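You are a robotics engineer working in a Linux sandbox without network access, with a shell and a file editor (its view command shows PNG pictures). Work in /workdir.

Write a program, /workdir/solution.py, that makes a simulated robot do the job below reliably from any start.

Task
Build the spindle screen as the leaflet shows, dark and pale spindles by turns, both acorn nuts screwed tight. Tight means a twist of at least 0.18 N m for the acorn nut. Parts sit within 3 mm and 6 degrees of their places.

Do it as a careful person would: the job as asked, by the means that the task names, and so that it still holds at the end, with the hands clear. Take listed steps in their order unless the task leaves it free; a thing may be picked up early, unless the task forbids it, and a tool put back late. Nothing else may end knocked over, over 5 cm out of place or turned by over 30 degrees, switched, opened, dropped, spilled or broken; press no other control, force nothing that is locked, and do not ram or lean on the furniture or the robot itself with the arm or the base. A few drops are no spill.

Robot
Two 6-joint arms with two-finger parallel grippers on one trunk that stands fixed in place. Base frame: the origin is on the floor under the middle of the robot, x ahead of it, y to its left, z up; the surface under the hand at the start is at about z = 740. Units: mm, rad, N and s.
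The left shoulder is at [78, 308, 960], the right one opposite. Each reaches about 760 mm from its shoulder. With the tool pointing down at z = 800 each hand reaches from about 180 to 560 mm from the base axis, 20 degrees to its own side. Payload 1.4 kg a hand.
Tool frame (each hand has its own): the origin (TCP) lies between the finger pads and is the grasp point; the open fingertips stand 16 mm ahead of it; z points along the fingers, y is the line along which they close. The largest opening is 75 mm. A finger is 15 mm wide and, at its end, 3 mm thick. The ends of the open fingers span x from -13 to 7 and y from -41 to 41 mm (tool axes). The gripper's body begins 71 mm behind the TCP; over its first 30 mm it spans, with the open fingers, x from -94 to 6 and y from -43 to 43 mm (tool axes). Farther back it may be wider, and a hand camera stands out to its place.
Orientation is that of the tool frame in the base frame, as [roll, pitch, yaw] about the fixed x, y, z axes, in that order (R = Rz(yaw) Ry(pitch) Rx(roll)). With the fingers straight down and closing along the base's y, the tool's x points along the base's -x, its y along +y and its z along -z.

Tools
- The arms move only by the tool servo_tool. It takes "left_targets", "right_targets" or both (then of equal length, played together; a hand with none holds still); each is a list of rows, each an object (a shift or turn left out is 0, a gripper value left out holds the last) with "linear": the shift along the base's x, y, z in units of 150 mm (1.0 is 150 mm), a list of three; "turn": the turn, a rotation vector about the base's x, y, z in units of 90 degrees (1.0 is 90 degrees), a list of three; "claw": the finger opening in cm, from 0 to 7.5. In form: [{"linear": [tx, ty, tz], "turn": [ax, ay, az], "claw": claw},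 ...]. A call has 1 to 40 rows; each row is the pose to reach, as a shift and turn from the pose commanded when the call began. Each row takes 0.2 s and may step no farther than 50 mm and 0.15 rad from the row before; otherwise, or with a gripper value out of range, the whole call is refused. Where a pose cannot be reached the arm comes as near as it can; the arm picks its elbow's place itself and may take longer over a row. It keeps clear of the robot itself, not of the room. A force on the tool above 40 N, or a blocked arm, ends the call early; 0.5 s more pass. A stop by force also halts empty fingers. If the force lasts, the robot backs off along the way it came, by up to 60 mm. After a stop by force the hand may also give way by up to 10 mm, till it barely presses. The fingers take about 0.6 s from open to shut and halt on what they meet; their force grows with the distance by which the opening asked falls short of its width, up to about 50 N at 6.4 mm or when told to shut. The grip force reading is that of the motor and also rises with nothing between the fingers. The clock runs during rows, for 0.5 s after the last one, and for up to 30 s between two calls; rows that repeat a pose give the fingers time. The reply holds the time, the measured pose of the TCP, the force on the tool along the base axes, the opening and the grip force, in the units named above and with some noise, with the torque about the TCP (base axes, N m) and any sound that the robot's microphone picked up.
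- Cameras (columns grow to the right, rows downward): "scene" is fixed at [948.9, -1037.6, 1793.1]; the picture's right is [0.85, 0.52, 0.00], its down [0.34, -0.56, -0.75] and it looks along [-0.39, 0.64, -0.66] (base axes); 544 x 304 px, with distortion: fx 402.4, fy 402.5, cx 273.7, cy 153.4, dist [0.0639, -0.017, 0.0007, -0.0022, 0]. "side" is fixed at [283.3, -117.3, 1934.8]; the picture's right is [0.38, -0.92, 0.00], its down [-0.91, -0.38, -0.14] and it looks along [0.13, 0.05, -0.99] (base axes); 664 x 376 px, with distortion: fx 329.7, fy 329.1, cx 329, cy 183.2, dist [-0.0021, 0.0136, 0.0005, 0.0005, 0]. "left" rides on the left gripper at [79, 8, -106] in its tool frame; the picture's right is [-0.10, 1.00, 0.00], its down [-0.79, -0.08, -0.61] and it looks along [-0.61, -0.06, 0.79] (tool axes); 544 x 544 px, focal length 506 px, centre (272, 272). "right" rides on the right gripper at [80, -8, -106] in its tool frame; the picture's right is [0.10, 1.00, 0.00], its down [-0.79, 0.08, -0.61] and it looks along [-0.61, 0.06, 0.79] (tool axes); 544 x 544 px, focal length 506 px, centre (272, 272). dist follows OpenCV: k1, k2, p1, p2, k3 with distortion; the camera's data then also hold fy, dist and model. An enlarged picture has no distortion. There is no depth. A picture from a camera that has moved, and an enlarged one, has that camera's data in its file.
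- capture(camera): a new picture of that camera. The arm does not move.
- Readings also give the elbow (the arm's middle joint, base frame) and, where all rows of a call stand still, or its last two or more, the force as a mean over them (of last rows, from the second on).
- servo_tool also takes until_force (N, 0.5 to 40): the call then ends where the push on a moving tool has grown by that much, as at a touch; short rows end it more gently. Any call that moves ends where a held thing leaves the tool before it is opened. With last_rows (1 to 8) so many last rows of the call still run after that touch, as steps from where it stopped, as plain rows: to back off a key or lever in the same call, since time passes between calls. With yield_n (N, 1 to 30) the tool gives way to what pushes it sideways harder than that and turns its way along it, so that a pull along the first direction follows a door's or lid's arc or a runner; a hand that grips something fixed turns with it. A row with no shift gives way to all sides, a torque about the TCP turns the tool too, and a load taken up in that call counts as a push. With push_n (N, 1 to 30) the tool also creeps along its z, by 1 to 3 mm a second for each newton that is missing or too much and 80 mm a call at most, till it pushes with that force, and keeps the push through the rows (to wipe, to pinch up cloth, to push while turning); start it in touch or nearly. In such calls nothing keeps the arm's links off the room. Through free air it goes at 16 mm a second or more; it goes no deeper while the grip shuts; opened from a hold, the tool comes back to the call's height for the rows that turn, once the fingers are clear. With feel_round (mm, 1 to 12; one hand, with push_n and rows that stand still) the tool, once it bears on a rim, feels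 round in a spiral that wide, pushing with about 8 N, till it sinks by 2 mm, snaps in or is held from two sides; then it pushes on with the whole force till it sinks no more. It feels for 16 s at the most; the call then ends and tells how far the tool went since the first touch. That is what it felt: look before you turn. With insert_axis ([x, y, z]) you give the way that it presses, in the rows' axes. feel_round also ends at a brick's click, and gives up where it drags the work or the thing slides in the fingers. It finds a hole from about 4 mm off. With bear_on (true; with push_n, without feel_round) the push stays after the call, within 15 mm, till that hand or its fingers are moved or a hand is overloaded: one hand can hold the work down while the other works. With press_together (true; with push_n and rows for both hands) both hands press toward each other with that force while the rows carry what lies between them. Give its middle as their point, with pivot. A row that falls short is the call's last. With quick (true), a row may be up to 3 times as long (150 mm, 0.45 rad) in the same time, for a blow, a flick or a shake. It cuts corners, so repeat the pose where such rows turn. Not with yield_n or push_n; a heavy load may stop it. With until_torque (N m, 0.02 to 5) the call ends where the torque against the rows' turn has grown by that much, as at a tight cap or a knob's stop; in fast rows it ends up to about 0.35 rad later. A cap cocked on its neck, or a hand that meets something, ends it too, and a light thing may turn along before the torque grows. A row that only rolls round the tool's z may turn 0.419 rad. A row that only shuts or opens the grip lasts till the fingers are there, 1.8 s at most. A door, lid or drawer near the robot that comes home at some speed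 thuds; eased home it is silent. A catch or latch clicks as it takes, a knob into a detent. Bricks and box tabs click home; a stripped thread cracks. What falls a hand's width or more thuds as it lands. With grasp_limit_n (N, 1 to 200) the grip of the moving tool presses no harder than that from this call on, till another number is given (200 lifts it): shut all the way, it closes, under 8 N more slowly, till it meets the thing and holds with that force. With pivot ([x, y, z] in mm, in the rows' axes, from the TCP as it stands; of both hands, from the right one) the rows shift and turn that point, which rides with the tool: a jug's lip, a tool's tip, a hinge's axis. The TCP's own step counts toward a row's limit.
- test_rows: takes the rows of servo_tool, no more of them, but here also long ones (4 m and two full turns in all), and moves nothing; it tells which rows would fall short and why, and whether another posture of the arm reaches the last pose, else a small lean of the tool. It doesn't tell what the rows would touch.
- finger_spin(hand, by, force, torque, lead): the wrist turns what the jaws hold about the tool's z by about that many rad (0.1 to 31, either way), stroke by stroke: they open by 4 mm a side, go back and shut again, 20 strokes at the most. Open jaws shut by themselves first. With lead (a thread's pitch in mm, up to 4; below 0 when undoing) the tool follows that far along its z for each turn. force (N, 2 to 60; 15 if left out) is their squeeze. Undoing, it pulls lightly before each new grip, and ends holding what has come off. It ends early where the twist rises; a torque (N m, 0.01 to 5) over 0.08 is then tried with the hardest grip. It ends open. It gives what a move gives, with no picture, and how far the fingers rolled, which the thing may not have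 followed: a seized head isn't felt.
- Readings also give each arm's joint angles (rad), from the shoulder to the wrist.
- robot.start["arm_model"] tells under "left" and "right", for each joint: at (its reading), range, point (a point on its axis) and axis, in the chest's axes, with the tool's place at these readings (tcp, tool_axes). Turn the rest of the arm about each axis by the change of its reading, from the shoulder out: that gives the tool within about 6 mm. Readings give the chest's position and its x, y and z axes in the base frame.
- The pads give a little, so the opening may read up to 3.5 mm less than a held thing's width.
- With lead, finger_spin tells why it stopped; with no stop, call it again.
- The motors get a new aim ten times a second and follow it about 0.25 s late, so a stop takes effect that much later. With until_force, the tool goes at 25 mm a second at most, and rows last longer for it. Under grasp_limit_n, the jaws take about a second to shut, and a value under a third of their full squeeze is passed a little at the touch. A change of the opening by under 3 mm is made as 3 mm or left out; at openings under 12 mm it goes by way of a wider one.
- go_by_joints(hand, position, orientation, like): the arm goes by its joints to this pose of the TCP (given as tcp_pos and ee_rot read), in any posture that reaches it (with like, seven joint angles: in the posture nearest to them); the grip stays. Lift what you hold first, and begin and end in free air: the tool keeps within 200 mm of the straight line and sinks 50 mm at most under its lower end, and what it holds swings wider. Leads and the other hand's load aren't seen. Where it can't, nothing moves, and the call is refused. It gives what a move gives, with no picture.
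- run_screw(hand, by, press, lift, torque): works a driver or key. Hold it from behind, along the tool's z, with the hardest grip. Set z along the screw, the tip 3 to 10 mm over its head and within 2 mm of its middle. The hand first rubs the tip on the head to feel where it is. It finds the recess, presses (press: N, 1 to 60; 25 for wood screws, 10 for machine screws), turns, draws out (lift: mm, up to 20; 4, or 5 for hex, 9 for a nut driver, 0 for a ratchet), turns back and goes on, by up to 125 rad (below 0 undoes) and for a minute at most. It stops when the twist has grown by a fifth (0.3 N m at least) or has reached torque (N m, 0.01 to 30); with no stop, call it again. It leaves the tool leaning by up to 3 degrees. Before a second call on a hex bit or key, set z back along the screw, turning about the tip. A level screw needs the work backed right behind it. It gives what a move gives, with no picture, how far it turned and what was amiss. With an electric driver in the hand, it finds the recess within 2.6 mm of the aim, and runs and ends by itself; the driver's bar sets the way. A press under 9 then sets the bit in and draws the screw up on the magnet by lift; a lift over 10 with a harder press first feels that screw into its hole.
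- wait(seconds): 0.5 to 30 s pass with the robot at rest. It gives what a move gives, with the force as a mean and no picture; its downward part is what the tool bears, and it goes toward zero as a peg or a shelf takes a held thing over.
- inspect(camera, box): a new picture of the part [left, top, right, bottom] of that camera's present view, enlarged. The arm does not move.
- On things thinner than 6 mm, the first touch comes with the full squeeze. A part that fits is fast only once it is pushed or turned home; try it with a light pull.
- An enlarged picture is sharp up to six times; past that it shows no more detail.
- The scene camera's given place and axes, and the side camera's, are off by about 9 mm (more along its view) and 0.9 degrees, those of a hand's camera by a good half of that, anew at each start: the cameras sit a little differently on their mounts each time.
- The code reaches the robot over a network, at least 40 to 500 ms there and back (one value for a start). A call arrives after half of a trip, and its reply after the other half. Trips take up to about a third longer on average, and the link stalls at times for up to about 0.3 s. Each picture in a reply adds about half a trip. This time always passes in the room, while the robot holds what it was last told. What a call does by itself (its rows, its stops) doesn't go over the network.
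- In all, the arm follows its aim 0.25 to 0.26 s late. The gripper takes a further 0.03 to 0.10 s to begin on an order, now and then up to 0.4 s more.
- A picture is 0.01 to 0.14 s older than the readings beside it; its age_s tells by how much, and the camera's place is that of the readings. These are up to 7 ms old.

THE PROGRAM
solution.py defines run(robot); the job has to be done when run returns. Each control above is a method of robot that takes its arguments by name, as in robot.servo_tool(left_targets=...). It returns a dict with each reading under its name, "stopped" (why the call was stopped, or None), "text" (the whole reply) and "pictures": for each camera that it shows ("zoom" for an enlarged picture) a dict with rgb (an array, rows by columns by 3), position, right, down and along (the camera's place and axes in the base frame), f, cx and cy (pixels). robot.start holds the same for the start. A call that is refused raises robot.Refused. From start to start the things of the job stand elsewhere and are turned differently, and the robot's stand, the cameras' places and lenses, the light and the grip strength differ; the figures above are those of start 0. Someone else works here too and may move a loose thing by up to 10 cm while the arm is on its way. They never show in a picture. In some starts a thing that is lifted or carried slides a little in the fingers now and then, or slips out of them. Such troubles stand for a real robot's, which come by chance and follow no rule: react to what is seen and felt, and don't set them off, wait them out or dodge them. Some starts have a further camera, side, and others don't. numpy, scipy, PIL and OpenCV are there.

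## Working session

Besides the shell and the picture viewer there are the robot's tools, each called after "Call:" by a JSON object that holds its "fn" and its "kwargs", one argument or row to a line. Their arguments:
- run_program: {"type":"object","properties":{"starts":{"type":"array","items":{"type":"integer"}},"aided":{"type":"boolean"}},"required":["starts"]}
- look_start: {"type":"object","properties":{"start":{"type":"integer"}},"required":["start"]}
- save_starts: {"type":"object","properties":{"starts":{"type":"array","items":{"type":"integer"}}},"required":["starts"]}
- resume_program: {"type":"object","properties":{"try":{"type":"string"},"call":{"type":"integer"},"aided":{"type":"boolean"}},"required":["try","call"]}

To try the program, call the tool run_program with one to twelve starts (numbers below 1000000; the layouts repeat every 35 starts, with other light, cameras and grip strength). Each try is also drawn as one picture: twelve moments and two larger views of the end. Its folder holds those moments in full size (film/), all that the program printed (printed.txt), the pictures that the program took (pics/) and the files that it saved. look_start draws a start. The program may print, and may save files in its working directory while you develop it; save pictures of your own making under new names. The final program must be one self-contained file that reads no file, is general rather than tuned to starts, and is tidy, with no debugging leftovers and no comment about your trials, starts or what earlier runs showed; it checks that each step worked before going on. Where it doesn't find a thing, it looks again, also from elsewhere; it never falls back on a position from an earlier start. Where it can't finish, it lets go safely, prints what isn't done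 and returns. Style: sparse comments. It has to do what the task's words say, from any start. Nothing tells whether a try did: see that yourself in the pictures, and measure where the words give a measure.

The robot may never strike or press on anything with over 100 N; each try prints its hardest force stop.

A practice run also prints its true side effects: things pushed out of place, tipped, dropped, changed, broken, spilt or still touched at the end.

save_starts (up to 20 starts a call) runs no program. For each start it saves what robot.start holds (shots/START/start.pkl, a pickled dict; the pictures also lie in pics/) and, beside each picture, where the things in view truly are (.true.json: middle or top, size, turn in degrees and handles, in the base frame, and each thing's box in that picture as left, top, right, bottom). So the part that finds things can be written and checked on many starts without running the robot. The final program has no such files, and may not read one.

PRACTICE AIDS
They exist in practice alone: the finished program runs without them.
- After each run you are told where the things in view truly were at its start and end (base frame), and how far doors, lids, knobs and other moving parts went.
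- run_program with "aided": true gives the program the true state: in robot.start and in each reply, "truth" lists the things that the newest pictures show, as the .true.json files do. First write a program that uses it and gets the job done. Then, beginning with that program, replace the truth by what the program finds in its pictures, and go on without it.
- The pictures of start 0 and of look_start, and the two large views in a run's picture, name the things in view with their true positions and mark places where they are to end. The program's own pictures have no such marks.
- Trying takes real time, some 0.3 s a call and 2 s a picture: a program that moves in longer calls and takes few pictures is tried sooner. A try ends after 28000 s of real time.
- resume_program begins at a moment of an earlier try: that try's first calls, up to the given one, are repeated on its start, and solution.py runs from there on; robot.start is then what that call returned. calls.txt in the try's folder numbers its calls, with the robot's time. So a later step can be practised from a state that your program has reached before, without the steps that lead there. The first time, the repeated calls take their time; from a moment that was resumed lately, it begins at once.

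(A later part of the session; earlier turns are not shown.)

```bash
cd /workdir; cat dev/src/3_vision.py dev/src/4_world.py
```

```text
# ---------------------------------------------------------------- pictures

class View:
    """A picture together with the frame of the camera that took it."""

    def __init__(self, name, picture, camera):
        self.name, self.camera, self.rgb = name, camera, picture["rgb"]
        self.f, self.centre = picture["f"], np.array([picture["cx"], picture["cy"]])
        self.size = np.array(self.rgb.shape[1::-1])
        self.light = cv2.GaussianBlur((self.rgb.astype(np.float32) / 255) ** 2.2, (0, 0), 0.7)
        self.maps, self.colours = {}, None

    def eye(self):
        return self.camera.world()[:3, 3]

    def project(self, X):
        C = apply(inv(self.camera.world()), X)
        depth = np.maximum(C[..., 2], 1e-3)
        return C[..., :2] / depth[..., None] * self.f + self.centre, depth

    def covers(self, X, border=4):
        u, depth = self.project(X)
        return (depth > 20) & (u > border).all(-1) & (u < self.size - border).all(-1)

    def flow(self, X):
        """Pixel motion of points for a twist of their body."""
        u, depth = self.project(X)
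        J = np.concatenate([np.tile(self.f * np.eye(2), (len(X), 1, 1)), (self.centre - u)[:, :, None]], 2)
        J = J / depth[:, None, None] @ self.camera.world()[:3, :3].T
        return np.concatenate([J, np.cross(X[:, None], J)], 2)

    def edges(self, u, normal, width):
        """Offset along the normal to the likeliest edge near each pixel, and that edge's strength."""
        reach = int(2 * width.max() + 1)
        k = np.arange(-reach - 0.5, reach + 0.75, 0.5)
        line = 0
        for aside in (-1.2, 0, 1.2):
            xy = (u - 0.5 + aside * normal[:, ::-1] * (-1, 1))[:, None] + k[:, None] * normal[:, None]
            line = line + cv2.remap(self.light, xy.astype(np.float32), None, cv2.INTER_CUBIC,
                                    borderMode=cv2.BORDER_REPLICATE) / 3
        level = 1.8 * (np.maximum(line, 0).mean((1, 2)) + 0.004) ** 0.55
        G, k = contrast(line[:, 2:] - line[:, :-2]) / level[:, None], k[1:-1]
        peak = np.zeros(G.shape, bool)
        peak[:, 1:-1] = (G[:, 1:-1] >= G[:, 2:]) & (G[:, 1:-1] > G[:, :-2])
        merit = peak * G / (G + 0.02) * np.exp(-0.5 * (k / width[:, None]) ** 2)
        i, j = np.arange(len(u)), np.clip(merit.argmax(1), 1, len(k) - 2)
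        a, b, c = G[i, j - 1], G[i, j], G[i, j + 1]
        return k[j] + 0.5 * np.clip(0.5 * (a - c) / (a - 2 * b + c - 1e-9), -1, 1), peak[i, j] * b

    def edge_maps(self, blur):
        """For eight directions, how much each pixel looks like an edge across that direction."""
        if blur not in self.maps:
            image = cv2.GaussianBlur(self.light, (0, 0), 0.8) ** 0.35
            gx, gy = (cv2.Sobel(image, cv2.CV_32F, a, 1 - a) / 8 for a in (1, 0))
            G = np.array([contrast(float(np.cos(a)) * gx + float(np.sin(a)) * gy) for a in np.arange(8) * np.pi / 8])
            G = G / (G + 0.02)
            self.maps[blur] = np.array([np.pad(cv2.GaussianBlur(g, (0, 0), blur), 1) for g in G - 0.8 * np.roll(G, 4, 0)])
        return self.maps[blur]

    def tints(self, X):
        """Log red/green, log green/blue and brightness where a grid of points shows."""
        image = cv2.GaussianBlur(self.rgb.astype(np.float32), (0, 0), 0.7) + 4
        u = np.clip(self.project(X)[0] - 0.5, -9, 9999).astype(np.float32)
        r, g, b = cv2.split(cv2.remap(image, u, None, cv2.INTER_LINEAR, borderMode=cv2.BORDER_REPLICATE))
        return np.log(r / g), np.log(g / b), g


def contrast(change):
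    grey = change.mean(-1)
    return np.sqrt(grey ** 2 + 6 * ((change - grey[..., None]) ** 2).mean(-1))


class Grid:
    """Cells over the table top, as seen from above."""

    CELL = 3.0
    ORIGIN = np.array([90.0, -720.0])
    SHAPE = (270, 480)

    @classmethod
    def points(cls, height):
        xy = np.moveaxis(np.indices(cls.SHAPE), 0, -1) * cls.CELL + cls.ORIGIN
        return np.dstack([xy, np.full(cls.SHAPE, TABLE + height)])

    @classmethod
    def cells(cls, X):
        return np.round((X[..., :2] - cls.ORIGIN) / cls.CELL).astype(int)

    @staticmethod
    def fill(image, cells, value=1):
        return cv2.fillConvexPoly(image, cv2.convexHull(np.int32(cells[:, ::-1])), value)

    @classmethod
    def cover(cls, shapes):
        mask = np.zeros(cls.SHAPE, np.uint8)
        for points in shapes:
            cls.fill(mask, cls.cells(points))
        return mask > 0

    @classmethod
    def distance(cls, mask):
        return cls.CELL * np.minimum(cv2.distanceTransform(np.uint8(mask == 0), cv2.DIST_L2, 5), 999)

    @classmethod
    def grown(cls, mask, mm):
        return cls.distance(mask) <= mm

    @classmethod
    def read(cls, image, X):
        return image[tuple(np.moveaxis(np.clip(cls.cells(X), 0, np.subtract(cls.SHAPE, 1)), -1, 0))]


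class Vision:
    GOOD = 0.42
    LEVEL = 11.0

    def __init__(self, belief, arms, bodies):
        self.belief, self.arms, self.bodies = belief, arms, bodies
        self.random = np.random.default_rng(0)
        self.table_tint = {}

    def hidden(self, view, X, bodies=()):
        eye = view.eye()
        hidden = TRUNK.platform.hides(X, eye)
        for frame, solids in [(b, b.solids) for b in bodies] + [(a, a.fingers + [PALM]) for a in self.arms]:
            back = inv(frame.world())
            local, local_eye = apply(back, X), apply(back, eye)
            for solid in solids:
                hidden |= solid.hides(local, local_eye)
        depth = norm(X - eye, axis=1)
        ray = (X - eye) / depth[:, None]
        for arm in self.arms:
            for ball in arm.link_balls(arm.world()) if view.camera.parent is not arm else ():
                along = ray @ (ball[:3] - eye)
                hidden |= (along > 0) & (along < depth) & (((ball[:3] - eye) ** 2).sum() - along ** 2 < (ball[3] + 8) ** 2)
        return hidden

    def outlines(self, view, bodies, screened=True):
        """For each body in view: points of its outline in its own frame, and their normals in the picture."""
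        eye, rows, near = view.eye(), [], []
        for body in self.bodies if screened else bodies:
            W = body.world()
            if not body.present() or not view.covers(apply(W, np.vstack([body.points, body.balls[:, :3]])), -150).any():
                continue
            near.append(body)
            step = np.clip(10 * norm(W[:3, 3] - eye) / view.f, 3, 14)
            for shape in body.solids + body.rims if body in bodies else ():
                for X, D, N in shape.outline(apply(inv(W), eye), step):
                    rows.append(np.c_[X, apply(W, X), D @ W[:3, :3].T, N @ W[:3, :3].T, np.full(len(X), len(near) - 1)])
        rows = np.vstack(rows + [np.zeros((0, 13))])
        rows = rows[view.covers(rows[:, 3:6])]
        if screened and len(rows):
            X = rows[:, 3:6]
            rows = rows[~self.hidden(view, X + 0.4 * rows[:, 9:12] + 0.5 * unit(eye - X), near)]
        along = view.project(rows[:, 3:6] + 0.1 * rows[:, 6:9])[0] - view.project(rows[:, 3:6])[0]
        normal = unit(along[:, ::-1] * (1, -1))
        return {body: (rows[k, :3], normal[k]) for i, body in enumerate(near) if (k := rows[:, 12] == i).sum() >= 6}

    def align(self, view, outlines, P):
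        """Random search over the few ways in which these outlines may be far off, as P has it."""
        X = np.vstack([apply(body.world(), local) for body, (local, _) in outlines.items()])
        normal = np.vstack([n for _, n in outlines.values()])
        owner = np.repeat(np.arange(len(outlines)), [len(n) for _, n in outlines.values()])
        k = self.random.permutation(len(X))[:300]
        A = np.array([body.twists() - view.camera.twists() for body in outlines])
        G = (view.flow(X[k]) @ A[owner[k]]).reshape(2 * len(k), -1)
        variance, modes = np.linalg.eigh(G @ P @ G.T) if len(k) < 60 else self.main_modes(G, P)
        keep = np.flatnonzero(variance > 1.8 ** 2 * len(k))[::-1][:6]
        if not len(keep):
            return np.zeros(len(P)), P
        modes, size = modes[:, keep], np.sqrt(variance[keep])
        pixels = size / np.sqrt(len(k))
        u = view.project(X[k])[0]
        direction = np.round(np.arctan2(normal[k, 1], normal[k, 0]) / (np.pi / 8)).astype(int) % 8
        z = 1.3 * self.random.normal(size=(int(np.clip(30 * np.prod(pixels / 1.5), 300, 9000)), len(keep)))
        for blur, stride in ((3.0, 3.0), (3.0, 2.0), (1.2, 1.2), (1.2, 0.6), (1.2, 0.0)):
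            v = np.clip(u + (z @ (modes * size).T).reshape(len(z), -1, 2) + 1, 0, view.size + 1).astype(int)
            merit = view.edge_maps(blur)[direction, v[..., 1], v[..., 0]].mean(1) - 0.002 * (z * z).sum(1)
            best = z[np.argsort(-merit)[:25]]
            z = np.vstack([best, np.repeat(best, 40, 0) + self.random.normal(size=(1000, len(keep))) * stride / pixels])
        gain = P @ G.T @ modes / size
        return gain @ best[0], P - gain * (1 - (1.5 / pixels) ** 2) @ gain.T

    @staticmethod
    def main_modes(G, P):
        Q, R = np.linalg.qr(G)
        variance, modes = np.linalg.eigh(R @ P @ R.T)
        return variance, Q @ modes

    def fit(self, view, bodies, first_guess=None, screened=True):
        """Fits the bodies' outlines to the picture. Gives each one's match, and the surprise in it."""
        belief = self.belief
        moved, P = np.zeros(len(belief.P)), belief.P if first_guess is None else first_guess
        outlines = self.outlines(view, bodies, screened)
        standing = [body for body in outlines if not any(body.parent is arm for arm in self.arms)]
        for group in [standing, standing] + [[body] for body in outlines]:
            if any(self.blur(view, body, outlines[body][0], P) > 3 for body in group if body in outlines):
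                delta, narrowed = self.align(view, {body: outlines[body] for body in group if body in outlines}, P)
                belief.nudge(delta)
                moved = moved + delta
                P = narrowed + (0.02 * P if group is standing else 0)
                if group is standing:
                    outlines = self.outlines(view, bodies, screened)
        match, surprise = {}, 0.0
        for k, width in enumerate((4, 3, 2.2, 1.6, 1.2, 1, 1)):
            if k in (0, 4):
                outlines = self.outlines(view, bodies, screened)
            information, pull, match = np.zeros(P.shape), np.zeros(len(P)), {}
            for body, (local, normal) in outlines.items():
                X, A = apply(body.world(), local), body.twists() - view.camera.twists()
                u, depth = view.project(X)
                rough = np.hypot(0.8, 0.12 * view.f / depth)
                offset, strength = view.edges(u, normal, np.hypot(width, 0.5 * rough))
                weight = strength / (strength + 0.02) / (1 + (offset / (0.55 * width)) ** 2) / rough ** 2
                weight *= min(1.0, 80 / len(X)) / width
                H = np.einsum("ni,nij->nj", normal, view.flow(X))
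                normal_matrix = H.T @ (weight[:, None] * H)
                information += A.T @ normal_matrix @ A
                pull += A.T @ (H.T @ (weight * offset) + normal_matrix @ A @ moved)
                match[body] = np.mean((np.abs(offset) < rough) * np.clip(strength / 0.015 - 0.4, 0, 1)), len(X)
            P = belief.posterior(information)
            belief.nudge(P @ pull - moved)
            moved = P @ pull
            surprise = moved @ (pull - information @ moved)
        belief.P = P
        return match, surprise

    @staticmethod
    def blur(view, body, local, P):
        H = view.flow(apply(body.world(), local[::4])).reshape(-1, 6)
        A = body.twists() - view.camera.twists()
        return np.sqrt(2 * np.mean((H @ (A @ P @ A.T) * H).sum(1)))

    def colours(self, view):
        """What each cell of the table looks like, as masks."""
        if view.colours is None or way(view.colours[0], view.camera.world()) > 2:
            view.colours = view.camera.world(), self.classify(view)
        return view.colours[1]

    def classify(self, view):
        X = Grid.points(self.LEVEL)
        seen = view.covers(X, 1)
        seen[seen] = ~self.hidden(view, X[seen])
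        a, b, level = view.tints(X)
        if view.name not in self.table_tint:
            k = seen & (X[..., 0] > 250) & (level > 45)
            counts, *bins = np.histogram2d(a[k], b[k], 70, [(-0.7, 0.7)] * 2)
            i, j = np.unravel_index(cv2.GaussianBlur(counts, (0, 0), 1).argmax(), counts.shape)
            k &= np.hypot(a - bins[0][i] - 0.01, b - bins[1][j] - 0.01) < 0.06
            self.table_tint[view.name] = [np.median(c[k]) for c in (a, b, level)]
        a0, b0, level0 = self.table_tint[view.name]
        a, b = a - a0, b - b0
        table = seen & (np.abs(a + b) < 0.2) & (np.abs(a - b) < 0.2)
        red = seen & (a > 0.36) & (a > 0.2 + 0.42 * b)
        yellow = seen & ~red & (b > 0.42) & (a > 0.15)
        bright = seen & ~(table | red | yellow) & (level > 0.4 * level0)
        return {"table": table, "red": red, "yellow": yellow, "bright": bright}

    def shadow(self, view, X):
        """Where points seem to lie on the level that the search looks at."""
        eye = view.eye()
        return eye + (X - eye) * ((TABLE + self.LEVEL - eye[2]) / np.minimum(X[:, 2] - eye[2], -20))[:, None]

    def search(self, view, colours, body, top, near=None):
        """Best place of a standing body by colour: its merit, its pose, and how sure that is."""
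        X = Grid.points(0)
        allowed = Grid.grown(top, 6) if near is None else norm(X - near[:3, 3], axis=2) < 135
        taken = Grid.cover(self.shadow(view, apply(other.world(), solid.points))
                           for other in self.bodies if other is not body and other.present() for solid in other.solids)
        taken = Grid.grown(taken, 3) & ~colours["table"]
        free = ~taken & Grid.grown(top, 25)
        red, yellow, bright = (np.float32(colours[name] & free) for name in ("red", "yellow", "bright"))
        table, seen = np.float32(colours["table"]), np.float32(sum(colours.values()) > 0)
        likeness = {"red": red - 0.5 * yellow - 0.5 * bright, "yellow": yellow + 0.3 * red - 0.3 * bright,
                    "bright": bright + 0.5 * (yellow - red)}
        layers = [likeness[name] - table - 0.5 * seen * ~free for name, _ in body.patches]
        layers.append(table - red - yellow + 0.5 * seen * ~free * (1 - table))
        hits = np.argwhere((likeness[body.patches[0][0]] > 0.5) & Grid.grown(allowed, np.abs(body.points).max()))
        if len(hits) < 12:
            return 0.0, pose(), np.zeros(3)
        half = int(np.hypot(*body.points[:, :2].max(0)) / Grid.CELL) + 18
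        lo, hi = np.maximum(hits.min(0) - half // 2, 0), hits.max(0) + half // 2
        crop = np.s_[lo[0]:hi[0], lo[1]:hi[1]]
        middle = X[tuple(np.median(hits, 0).astype(int))][:2] if near is None else near[:2, 3]
        round_body = isinstance(body.solids[0], Lathe)
        yaws = np.arange(0, 180, 2.5) * DEG if near is None else yaw_of(near) + np.arange(-45, 46, 2.5) * DEG
        yaws = yaws[:1] if round_body else yaws
        merits = []
        for yaw in yaws:
            stencil = np.zeros((2 * half + 1,) * 2, np.uint8)
            for k, (_, points) in enumerate(body.patches):
                shape = self.shadow(view, apply(flat(*middle, yaw), points))[:, :2] - middle
                Grid.fill(stencil, np.round(shape / Grid.CELL) + half, k + 1)
            core = stencil * ~Grid.grown(stencil == 0, 4)
            parts = [core == k + 1 for k in range(len(body.patches))] + [Grid.grown(stencil, 14) & ~Grid.grown(stencil, 4)]
            shares = [0.55 / len(body.patches)] * len(body.patches) + [0.45]
            merit = 0
            for layer, part, share in zip(layers, parts, shares):
                fits, shown = (cv2.filter2D(np.float32(image[crop]), -1, np.float32(part / max(part.sum(), 1)),
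                                            borderType=cv2.BORDER_CONSTANT) for image in (layer, seen))
                merit = merit + share * fits * (0.7 / np.maximum(shown, 0.35) + 0.3)
            merits.append(merit)
        merits = np.where(allowed[crop], merits, -1)
        k, i, j = np.nonzero(merits >= merits.max() - 0.015)
        close = np.c_[X[crop][i, j, :2], yaws[k]]
        best = close[merits[k, i, j].argmax()]
        T = flat(*best)
        off = np.c_[(close[:, :2] - best[:2]) @ T[:2, :2], wrap(close[:, 2] - best[2], np.pi)]
        off = off[np.hypot(off[:, 0], off[:, 1]) < np.abs(body.points).max()]
        return merits.max(), T, np.hypot(np.sqrt((off ** 2).mean(0)), (4, 4, 1.5 * DEG))


class World(Vision):
    """The kit's parts, and how pictures find and follow them."""

    STANDING = spread(40, 0.05, 0.03, 10)
    SEATED = spread(0.25, 0.3, 1.0, 0)

    def __init__(self, start):
        belief = Belief()
        arms = [Arm(belief, name, start) for name in ("left", "right")]
        self.cameras = {name: Frame(belief, None, camera_pose(picture), spread(8, 14, 0.8, 0.8))
                        for name, picture in start["pictures"].items() if name in ("scene", "side")}
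        self.plinth, self.pierced, self.inlaid = make_plinth(belief), make_rail(belief, False), make_rail(belief, True)
        self.racks = {shade: make_rack(belief, shade) for shade in SPINDLE_HALF}
        self.nuts = [make_nut(belief) for _ in range(2)]
        self.loose = [self.plinth, self.pierced, self.inlaid, *self.racks.values(), *self.nuts]
        self.spindles = []
        for (shade, rack), (x, y) in itertools.product(self.racks.items(), SLOTS):
            self.spindles.append(make_spindle(belief, shade))
            self.spindles[-1].put(rack, pose((x, y, PIN)), self.SEATED)
        super().__init__(belief, arms, self.loose + self.spindles)
        self.bare = np.zeros(Grid.SHAPE, bool)

    def riders(self, body):
        return [other for other in self.bodies if other.parent is body and other.known]

    def family(self, body):
        return [body] + [kin for rider in self.riders(body) for kin in self.family(rider)]

    def pooled(self, match, body):
        """The match of a body together with all that stands on it, and how many points that rests on."""
        rows = np.array([match[kin] for kin in self.family(body) if kin in match] + [(0, 1e-6)])
        return np.average(rows[:, 0], weights=np.minimum(rows[:, 1], 60)), rows[:, 1].sum()

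    def calibrate_camera(self, arm, view):
        """Places a hand's camera by the fingers that it sees."""
        hulls = [Hull((FINGER + (0, arm.opening / 2, 0)) * (1, side, 1), FINGER_EDGES) for side in (1, -1)]
        fingers = Body(self.belief, "fingers", hulls)
        fingers.put(arm, pose(), np.zeros(6))
        saved = self.belief.save()
        if self.fit(view, [fingers], screened=False)[0].get(fingers, (0,))[0] < self.GOOD:
            self.belief.restore(saved)
            return False
        return True

    def study(self, view):
        """Updates the belief from a picture. Gives, for each body in view, whether it was there."""
        belief = self.belief
        for body in self.bodies:
            if body.present():
                body.loosen(spread(0.05, 0, 0, 0.02) if body.parent is None else
                            spread(0.15, 0.15, 0.2, 0.1) if body.parent in self.arms else spread(0.02, 0.02, 0.1, 0))
        saved = belief.save()
        match, surprise = self.fit(view, self.bodies)
        poor = [body for body, (merit, _) in match.items() if merit < self.GOOD]
        if not poor and surprise < 45:
            return dict.fromkeys(match, True)
        belief.restore(saved)
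        if surprise >= 45:
            for body in match:
                body.loosen(spread(3, 0, 0, 0.7) if body.parent is None else
                            spread(1.5, 1.5, 2, 1) if body.parent in self.arms else spread(0.2, 1, 1.5, 0))
            if view.camera.parent is not None:
                view.camera.parent.loosen(2 * Arm.WANDER)
        gone = [body for body in self.loose + self.spindles if body.parent is None and body.known
                and self.pooled(match, body)[0] < self.GOOD and self.pooled(match, body)[1] > 1]
        rest = [body for body in match if body not in poor and body.root() not in gone]
        there = dict.fromkeys(match, False)
        there.update(self.verdicts(self.fit(view, rest)[0]))
        for body in gone:
            if self.pooled(match, body)[1] >= 12:
                there.update(self.refit(view, body, spread(4, 0, 0, 1.2)) or self.find(view, body, body.T))
        for body in poor:
            if body.parent is None:
                there[body] |= body not in gone
            elif not there[body] and (body.root() not in gone or there.get(body.root())):
                there.update(self.refit(view, body, spread(4, 5, 8, 3) if body.parent in self.arms else spread(0.3, 3, 2, 0)))
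        for rack in self.racks.values():
            seen = [there[spindle] for spindle in self.riders(rack) if spindle in there]
            if there.get(rack) and len(seen) > 2 and np.mean(seen) < 0.5:
                there.update(self.find(view, rack, rack.T))
        return there

    def verdicts(self, match):
        return {body: merit >= self.GOOD for body, (merit, _) in match.items()}

    def refit(self, view, body, sd):
        saved = self.belief.save()
        body.loosen(sd)
        match = self.fit(view, self.family(body))[0]
        if self.pooled(match, body)[0] >= self.GOOD + 0.15:
            return {**self.verdicts(match), body: True}
        self.belief.restore(saved)
        return {}

    def table_top(self, colours=None):
        """The table's outline, as far as it has been seen."""
        bare = np.uint8(self.bare if colours is None else self.bare | colours["table"])
        _, labels, stats, _ = cv2.connectedComponentsWithStats(cv2.morphologyEx(bare, cv2.MORPH_OPEN, np.ones((15, 15))))
        area = np.r_[0, stats[1:, cv2.CC_STAT_AREA]]
        cells = np.argwhere((area > 0.15 * area.max())[labels])
        return Grid.fill(np.zeros(Grid.SHAPE, np.uint8), cells) > 0 if len(cells) else bare > 0

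    def find(self, view, body, near=None):
        """Looks for a standing body, anywhere or around its last place. Gives what was then matched."""
        saved, best = self.belief.save(), (self.GOOD + (0.16 if body is self.pierced else 0.08), None, {})
        body.known = False
        colours = self.colours(view)
        merit, T, sd = self.search(view, colours, body, self.table_top(colours), near)
        is_rack = body in self.racks.values()
        # With nothing else to mistake it for, a poorer likeness will do.
        unmistakable = near is not None or body is self.inlaid or sum(not other.known for other in self.loose) == 1
        likely = merit > (0.43 if unmistakable else 0.6) and sd[0] < 15
        if body in (self.pierced, self.inlaid):
            likely = likely and self.rail_at(view, colours, T) is body
        if is_rack and likely and near is None and all(len(self.riders(rack)) == 7 for rack in self.racks.values()):
            body = self.racks[self.shade_at(view, colours, T)]
        if likely and not body.known:
            for turn in (0, np.pi) if is_rack or self.riders(body) else (0,):
                self.belief.restore(saved)
                body.put(None, T @ flat(0, 0, turn, 0), self.STANDING)
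                B = np.linalg.solve(body.own_twists(), body.twists() - view.camera.twists())[[0, 1, 5]]
                start = self.belief.posterior(B.T / sd ** 2 @ B)
                match = self.fit(view, self.family(body), start)[0]
                if body in match and match[body][0] >= self.GOOD:
                    worth = 0.5 * match[body][0] + 0.5 * np.mean([m for m, _ in match.values()])
                    worth += 0.03 * np.cos(yaw_of(body.T) - yaw_of(saved[1][self.belief.frames.index(body)]["T"]))
                    if worth > best[0]:
                        best = worth, self.belief.save(), self.verdicts(match)
        self.belief.restore(best[1] or saved)
        return best[2]

    def rail_at(self, view, colours, T):
        """The pierced rail shows bare wood along the middle of its top."""
        X = self.shadow(view, apply(T, [(x, y, RAIL_HEIGHT) for x in range(-135, 136, 5) for y in (-3, 0, 3)]))
        seen = Grid.read(sum(colours.values()) > 0, X)
        if seen.mean() < 0.15:
            return None
        return self.pierced if Grid.read(colours["red"], X)[seen].mean() > 0.5 else self.inlaid

    def shade_at(self, view, colours, T):
        """A rack with dark spindles shows patches of dark brown."""
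        cells = Grid.cover([apply(T, corners((-95, -47, 0), (95, 47, 0)))])
        level = view.tints(Grid.points(self.LEVEL))[2]
        dark = colours["red"] & (level < 0.6 * np.median(level[cells & colours["yellow"]]))
        return "dark" if dark[cells].mean() > 0.05 else "pale"

    def explore(self, view):
        """Studies a picture, and searches all of it for the parts that are still missing."""
        there = self.study(view)
        for body in self.loose + list(self.racks.values()):
            if not body.known:
                there.update(self.find(view, body))
        self.bare |= self.colours(view)["table"]
        return there
```

```bash
cd /workdir; cat dev/src/5_motion.py
```

```text
# ---------------------------------------------------------------- moving and looking

def gaps(poses, balls, parts, cloud, walls):
    """For each pose, the least gap from its balls and solid parts to a cloud of balls and to solid walls."""
    distance, nearest = cKDTree(cloud[:, :3]).query(balls[..., :3], 3)
    gap = (np.min([(distance - cloud[nearest, 3]).min(-1)] + [wall.distance(balls[..., :3]) for wall in walls], 0)
           - balls[..., 3]).min(1)
    for T, solid in parts:
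        X = apply(poses @ T, solid.points)
        gap = np.min([gap] + [wall.distance(X).min(1) for wall in walls], 0)
        lo, hi = X.min(1), X.max(1)
        near = cloud[((cloud[:, :3] > lo.min(0) - 80) & (cloud[:, :3] < hi.max(0) + 80)).all(1)]
        pad = near[:, 3:] + 30
        k, j = np.nonzero(((near[:, :3] + pad > lo[:, None]) & (near[:, :3] - pad < hi[:, None])).all(2))
        if len(k):
            back = inv(poses @ T)[k]
            local = np.einsum("nab,nb->na", back[:, :3, :3], near[j, :3]) + back[:, :3, 3]
            np.minimum.at(gap, k, solid.distance(local) - near[j, 3])
    return gap


class Motion(World):
    """Moves that keep clear of what the world holds, and pictures that keep it up to date."""

    def __init__(self, robot):
        super().__init__(robot.start)
        self.robot, self.dead_ends = robot, []
        self.sizes = {name: np.array(picture["rgb"].shape[1::-1]) for name, picture in robot.start["pictures"].items()}
        self.wide = {name: View(name, robot.start["pictures"][name], camera) for name, camera in self.cameras.items()}

    def other(self, arm):
        return self.arms[arm is self.arms[0]]

    def call(self, control, **arguments):
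        reply = getattr(self.robot, control)(**arguments)
        for arm in self.arms:
            arm.update(reply)
        return reply

    def send(self, commands, claw=None, **options):
        """Plays commanded poses, one a row. Gives whether they all ran."""
        count = max(len(poses) for poses in commands.values())
        for first in range(0, count, 24):
            rows, last = {}, {}
            for arm, poses in commands.items():
                poses = [poses[min(k, len(poses) - 1)] for k in range(first, min(first + 24, count))]
                changes = [difference(arm.command, T) for T in poses]
                rows[arm.name + "_targets"] = [{"linear": list(c[:3] / 150), "turn": list(c[3:] / (np.pi / 2)),
                                                **({} if claw is None else {"claw": claw / 10})} for c in changes]
                last[arm] = poses[-1]
            reply = self.call("servo_tool", **rows, **options)
            halted = bool(reply["stopped"]) or "short by" in reply["text"]
            for arm in commands:
                arm.command = arm.reading if halted else last[arm]
            self.check_holds()
            if halted:
                return False
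        return True

    def check_holds(self):
        for arm in self.arms:
            if arm.held and arm.opening < 4:
                body, arm.held = arm.held, None
                self.forget(body)
                self.claw([arm], 40)
                raise Trouble(f"the {body.name} slipped out of the fingers")

    def forget(self, body):
        body.place(None, body.world(), np.zeros(6))
        body.known = False

    def follow(self, paths, claw=None, step=22.0, free=True, **options):
        """Takes tools through true poses, in step. In free air, notes how far they rest from their commands."""
        commands = {arm: [arm.command] for arm in paths}
        for stage in zip(*paths.values()):
            goals = {arm: shifted(arm.reading_for(T), arm.lag) for arm, T in zip(paths, stage)}
            count = int(max(way(commands[arm][-1], T) for arm, T in goals.items()) / step) + 1
            for arm, T in goals.items():
                commands[arm] += between(commands[arm][-1], T, count)
        done = self.send({arm: poses[claw is None:] + poses[-1:] for arm, poses in commands.items()}, claw, **options)
        for arm in paths if done and free else ():
            arm.lag = difference(arm.reading, arm.command)
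        return done

    def nudge(self, arm, shift, step=8.0, **options):
        poses = line(arm.command, pose(shift) @ arm.command, step)
        return self.send({arm: poses + poses[-1:]}, **options)

    def claw(self, arms, opening, **options):
        self.send({arm: [arm.command] * 2 for arm in arms}, opening, **options)

    def steer(self, goals, point=(0, 0, 0), turn=(0, 0, 0), drop=False, **options):
        """Takes up part of the way to true poses; with friction in the joints, all of it would overshoot."""
        commands = {}
        for arm, goal in goals.items():
            T = arm.world()
            lever = T[:3, :3] @ point
            shift = (apply(goal, point) - apply(T, point)) * (0.6, 0.6, 1 if drop else 0.7)
            spin = difference(T, goal)[3:] * turn
            poses = line(arm.command, shifted(arm.command, np.r_[shift - np.cross(spin, lever), spin]), 9)
            commands[arm] = poses + poses[-1:]
        return self.send(commands, **options)

    def settle(self, arm, goal, within=1.2, tries=5):
        for k in range(tries):
            off = difference(arm.world(), goal)
            askew = norm(off[3:]) > 1.2 * DEG
            if norm(off[:3]) < within and not askew or not self.steer({arm: goal}, turn=0.6 * askew):
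                break
        return norm(difference(arm.world(), goal)[:3])

    def obstacles(self, arm, ignore=(), alone=False):
        clouds = [body.cloud() + (0, 0, 0, 10 * isinstance(body.parent, Arm)) for body in self.bodies
                  if body.present() and body.parent is not arm and body not in ignore]
        for body, height in [(self.plinth, ROD_TOP)] + [(rack, 90) for rack in self.racks.values()]:
            if not body.known:
                clouds.append(np.array([(x, y, TABLE + height - 25, 25) for x in range(330, 700, 30) for y in range(-570, 571, 30)]))
        if not alone:
            clouds.append(self.other(arm).cloud() + (0, 0, 0, 8))
        return np.vstack(clouds + [TRUNK.cloud])

    def room(self, arm, poses, cloud, opening=None, load=None, floor=0.0):
        """For each tool pose, the least gap to anything and how far inside the arm's reach it lies."""
        poses = np.asarray(poses)
        reach, links = arm.reach(poses)
        hand = [(pose(), solid) for solid in (arm.fingers if opening is None else fingers_at(opening)) + [PALM]]
        carried = [(load.T, solid) for solid in load.solids] if load else []
        gap = gaps(poses, np.concatenate([links[:, 3:], arm.hand_balls(poses)], 1), hand + carried, cloud,
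                   TRUNK.solids + [Box((-2000, -2000, 0), (2000, 2000, TABLE + floor))])
        # The robot keeps clear of its own body by its readings.
        near = poses[:, 0, 3] < 370
        if near.any():
            read = arm.reading_for(poses[near])
            gap[near] = np.minimum(gap[near], gaps(read, arm.hand_balls(read), hand, GUARD.cloud, GUARD.solids))
        # Poses like one that the arm has failed to get to are a last resort.
        for T in (T for owner, T in self.dead_ends if owner is arm):
            like = (norm(poses[:, :3, 3] - T[:3, 3], axis=1) < 60) & ((poses * T)[:, :3, :3].sum((1, 2)) > 2.85)
            gap[like] = np.minimum(gap[like], 1.7)
        return np.minimum(gap, 25), reach

    def route(self, arm, goal, wanted=14.0):
        """A clear path: straight out from the start, through joint space, straight in to the goal."""
        start, cloud = arm.world(), self.obstacles(arm)
        (first, last), (start_reach, goal_reach) = self.room(arm, [start, goal], cloud, load=arm.held)
        least_reach = min(3, start_reach - 1, goal_reach - 1)

        def clear(path):
            if not path:
                return True
            gap, reach = self.room(arm, path, cloud, load=arm.held)
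            p = np.array(path)[:, :3, 3]
            need = np.minimum(first + 0.12 * norm(p - start[:3, 3], axis=1),
                              last + 0.12 * norm(p - goal[:3, 3], axis=1))
            return (gap >= np.minimum(wanted, need - 2)).all() and (reach >= least_reach).all()

        def doors(T):
            ways = [raised(T, 25), backed(T, 45), raised(T, 60), backed(raised(T, 25), 70), raised(T, 110), backed(T, 130)]
            paths = [line(T, end, 12) for end in ways]
            for k in range(8 if wanted < 10 else 0):
                aside = pose(rot(k * 45 * DEG * UP) @ (40, 0, 10)) @ T
                paths.append(line(T, aside, 12) + line(aside, raised(aside, 100), 12))
            return [[T]] + [[T] + path for path in paths if clear(path)]

        exits, entries = doors(start), doors(goal)
        pairs = sorted(itertools.product(exits, entries), key=lambda pair: len(pair[0]) + len(pair[1]))
        for k in range(len(pairs) + 150):
            out, back = pairs[k] if k < len(pairs) else pairs[self.random.integers(len(pairs))]
            postures = [arm.posture(out[-1]), arm.posture(back[-1])]
            if k >= len(pairs):
                via = np.average(postures, 0, self.random.uniform(0.1, 1, 2))
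                via += self.random.normal((0, -0.2, -0.15, 0.1, 0, 0), (0.3, 0.25, 0.25, 0.3, 0.2, 0.3))
                postures.insert(1, np.clip(via, LOWEST + 0.1, HIGHEST - 0.1))
            middle = [T for a, b in zip(postures, postures[1:]) for T in arm.sweep(a, b)]
            if clear(middle[::3]) and clear(middle):
                return out[1:] + out[1:][-1:] + middle + back[:0:-1] + back[:1]
        return None

    def try_travel(self, arm, goal, opening=None):
        """Goes to a pose, if there is a way. The fingers narrow before the way, and widen after it."""
        if opening is not None and opening < arm.opening - 3:
            self.claw([arm], opening)
        path = self.route(arm, goal)
        if path is None and not self.is_parked(self.other(arm)) and not self.other(arm).held:
            self.park(self.other(arm))
            path = self.route(arm, goal)
        path = path or self.route(arm, goal, 7.0)
        if path is None:
            note("NO WAY", arm.name, goal[:3, 3])
            self.dead_ends.append((arm, goal))
            return False
        self.go_along(arm, path)
        if opening is not None and opening > arm.opening + 3:
            self.claw([arm], opening)
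        return True

    def travel(self, arm, goal, opening=None):
        if not self.try_travel(arm, goal, opening):
            raise Trouble(f"there is no clear way for the {arm.name} arm")

    def go_along(self, arm, path):
        """Follows a path, and backs off along it if stopped."""
        passed = [arm.world()] + path
        if not self.follow({arm: path}):
            k = np.argmin([way(arm.world(), T) for T in passed])
            note("STOPPED", arm.name, k, len(path), arm.world()[:3, 3], np.degrees(arm.posture(arm.world())))
            self.dead_ends.append((arm, passed[min(k + 2, len(path))]))
            self.follow({arm: passed[max(k - 6, 0):k + 1][::-1]})
            raise Trouble(f"the {arm.name} arm was stopped on its way")

    @staticmethod
    def rest_pose(arm):
        return tool_pose((200, arm.side * 560, 1000), arm.side * 1.1, 0.2)

    def is_parked(self, arm):
        return norm(difference(arm.world(), self.rest_pose(arm))[:3]) < 60

    def park(self, arm):
        if not self.is_parked(arm):
            if not arm.held and arm.squeeze > 10 and arm.opening > 4:
                self.claw([arm], min(arm.opening + 18, 75))
            path = self.route(arm, self.rest_pose(arm)) or self.route(arm, self.rest_pose(arm), 5.0)
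            if path is None:
                raise Trouble(f"the {arm.name} arm can't get clear")
            self.go_along(arm, path)

    def stand_clear(self):
        """Parks the empty hands; one may have to go before the other can."""
        empty = [arm for arm in self.arms if not arm.held]
        for arm in empty:
            with suppress(Trouble):
                self.park(arm)
        for arm in empty:
            self.park(arm)

    def snap(self, arm):
        picture = self.robot.capture(camera=arm.name)["pictures"][arm.name]
        arm.read(camera_pose(picture) @ inv(arm.mount))
        return View(arm.name, picture, arm.camera)

    def zoom(self, name, points):
        u = self.wide[name].project(np.array(points, float))[0]
        lo, hi = np.clip(u.min(0), 0, self.sizes[name] - 20), np.clip(u.max(0), 20, self.sizes[name])
        picture = self.robot.inspect(camera=name, box=[int(v) for v in (*lo, *hi)])["pictures"]["zoom"]
        return View(name, picture, self.cameras[name])

    def look(self, arm):
        view = self.snap(arm)
        if not arm.calibrated and arm.opening > 70:
            arm.calibrated = self.calibrate_camera(arm, view)
        return self.study(view) if all(body.known for body in self.bodies) else self.explore(view)

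    def viewpoint(self, arm, point, distance, turn=0.0, slope=50.0, alone=False):
        """A tool pose whose camera sees the point, from about that far, that way round and that steeply."""
        ray = np.array([-np.sin(30 * DEG), 0, np.cos(30 * DEG)])
        poses, costs = [], []
        for far, swing, lean in itertools.product((1, 1.2, 1.45, 1.8, 2.3), range(-100, 101, 20), range(-20, 51, 10)):
            T = tool_pose((0, 0, 0), arm.bearing(point) + swing * DEG, lean * DEG)
            T[:3, 3] = point - T[:3, :3] @ (far * distance * ray + arm.mount[:3, 3])
            poses.append(T)
            costs.append(3 * np.log(far) + abs(swing - turn) / 40 + abs(60 - lean - slope) / 25)
        poses, costs = np.array(poses), np.array(costs)
        k = arm.reach(poses)[0] > 12
        k &= ~TRUNK.platform.hides(apply(poses, arm.mount[None, :3, 3])[:, 0], point - (20, 0, 0))
        gap = self.room(arm, poses[k], self.obstacles(arm, alone=alone), 75, arm.held)[0] if k.any() else [0]
        return poses[k][np.argmin(costs[k] + 100 * (gap < 22))] if max(gap) >= 22 else None

    def look_at(self, arm, point, distance=260.0, turn=0.0, slope=50.0):
        for _ in range(0 if arm.held else 3):
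            T = self.viewpoint(arm, point, distance, turn, slope, alone=not self.other(arm).held)
            if T is None:
                break
            if self.room(arm, [T], self.obstacles(arm), 75)[0][0] < 20:
                self.park(self.other(arm))
            if self.try_travel(arm, T, 75):
                return self.look(arm)
        return {}
```

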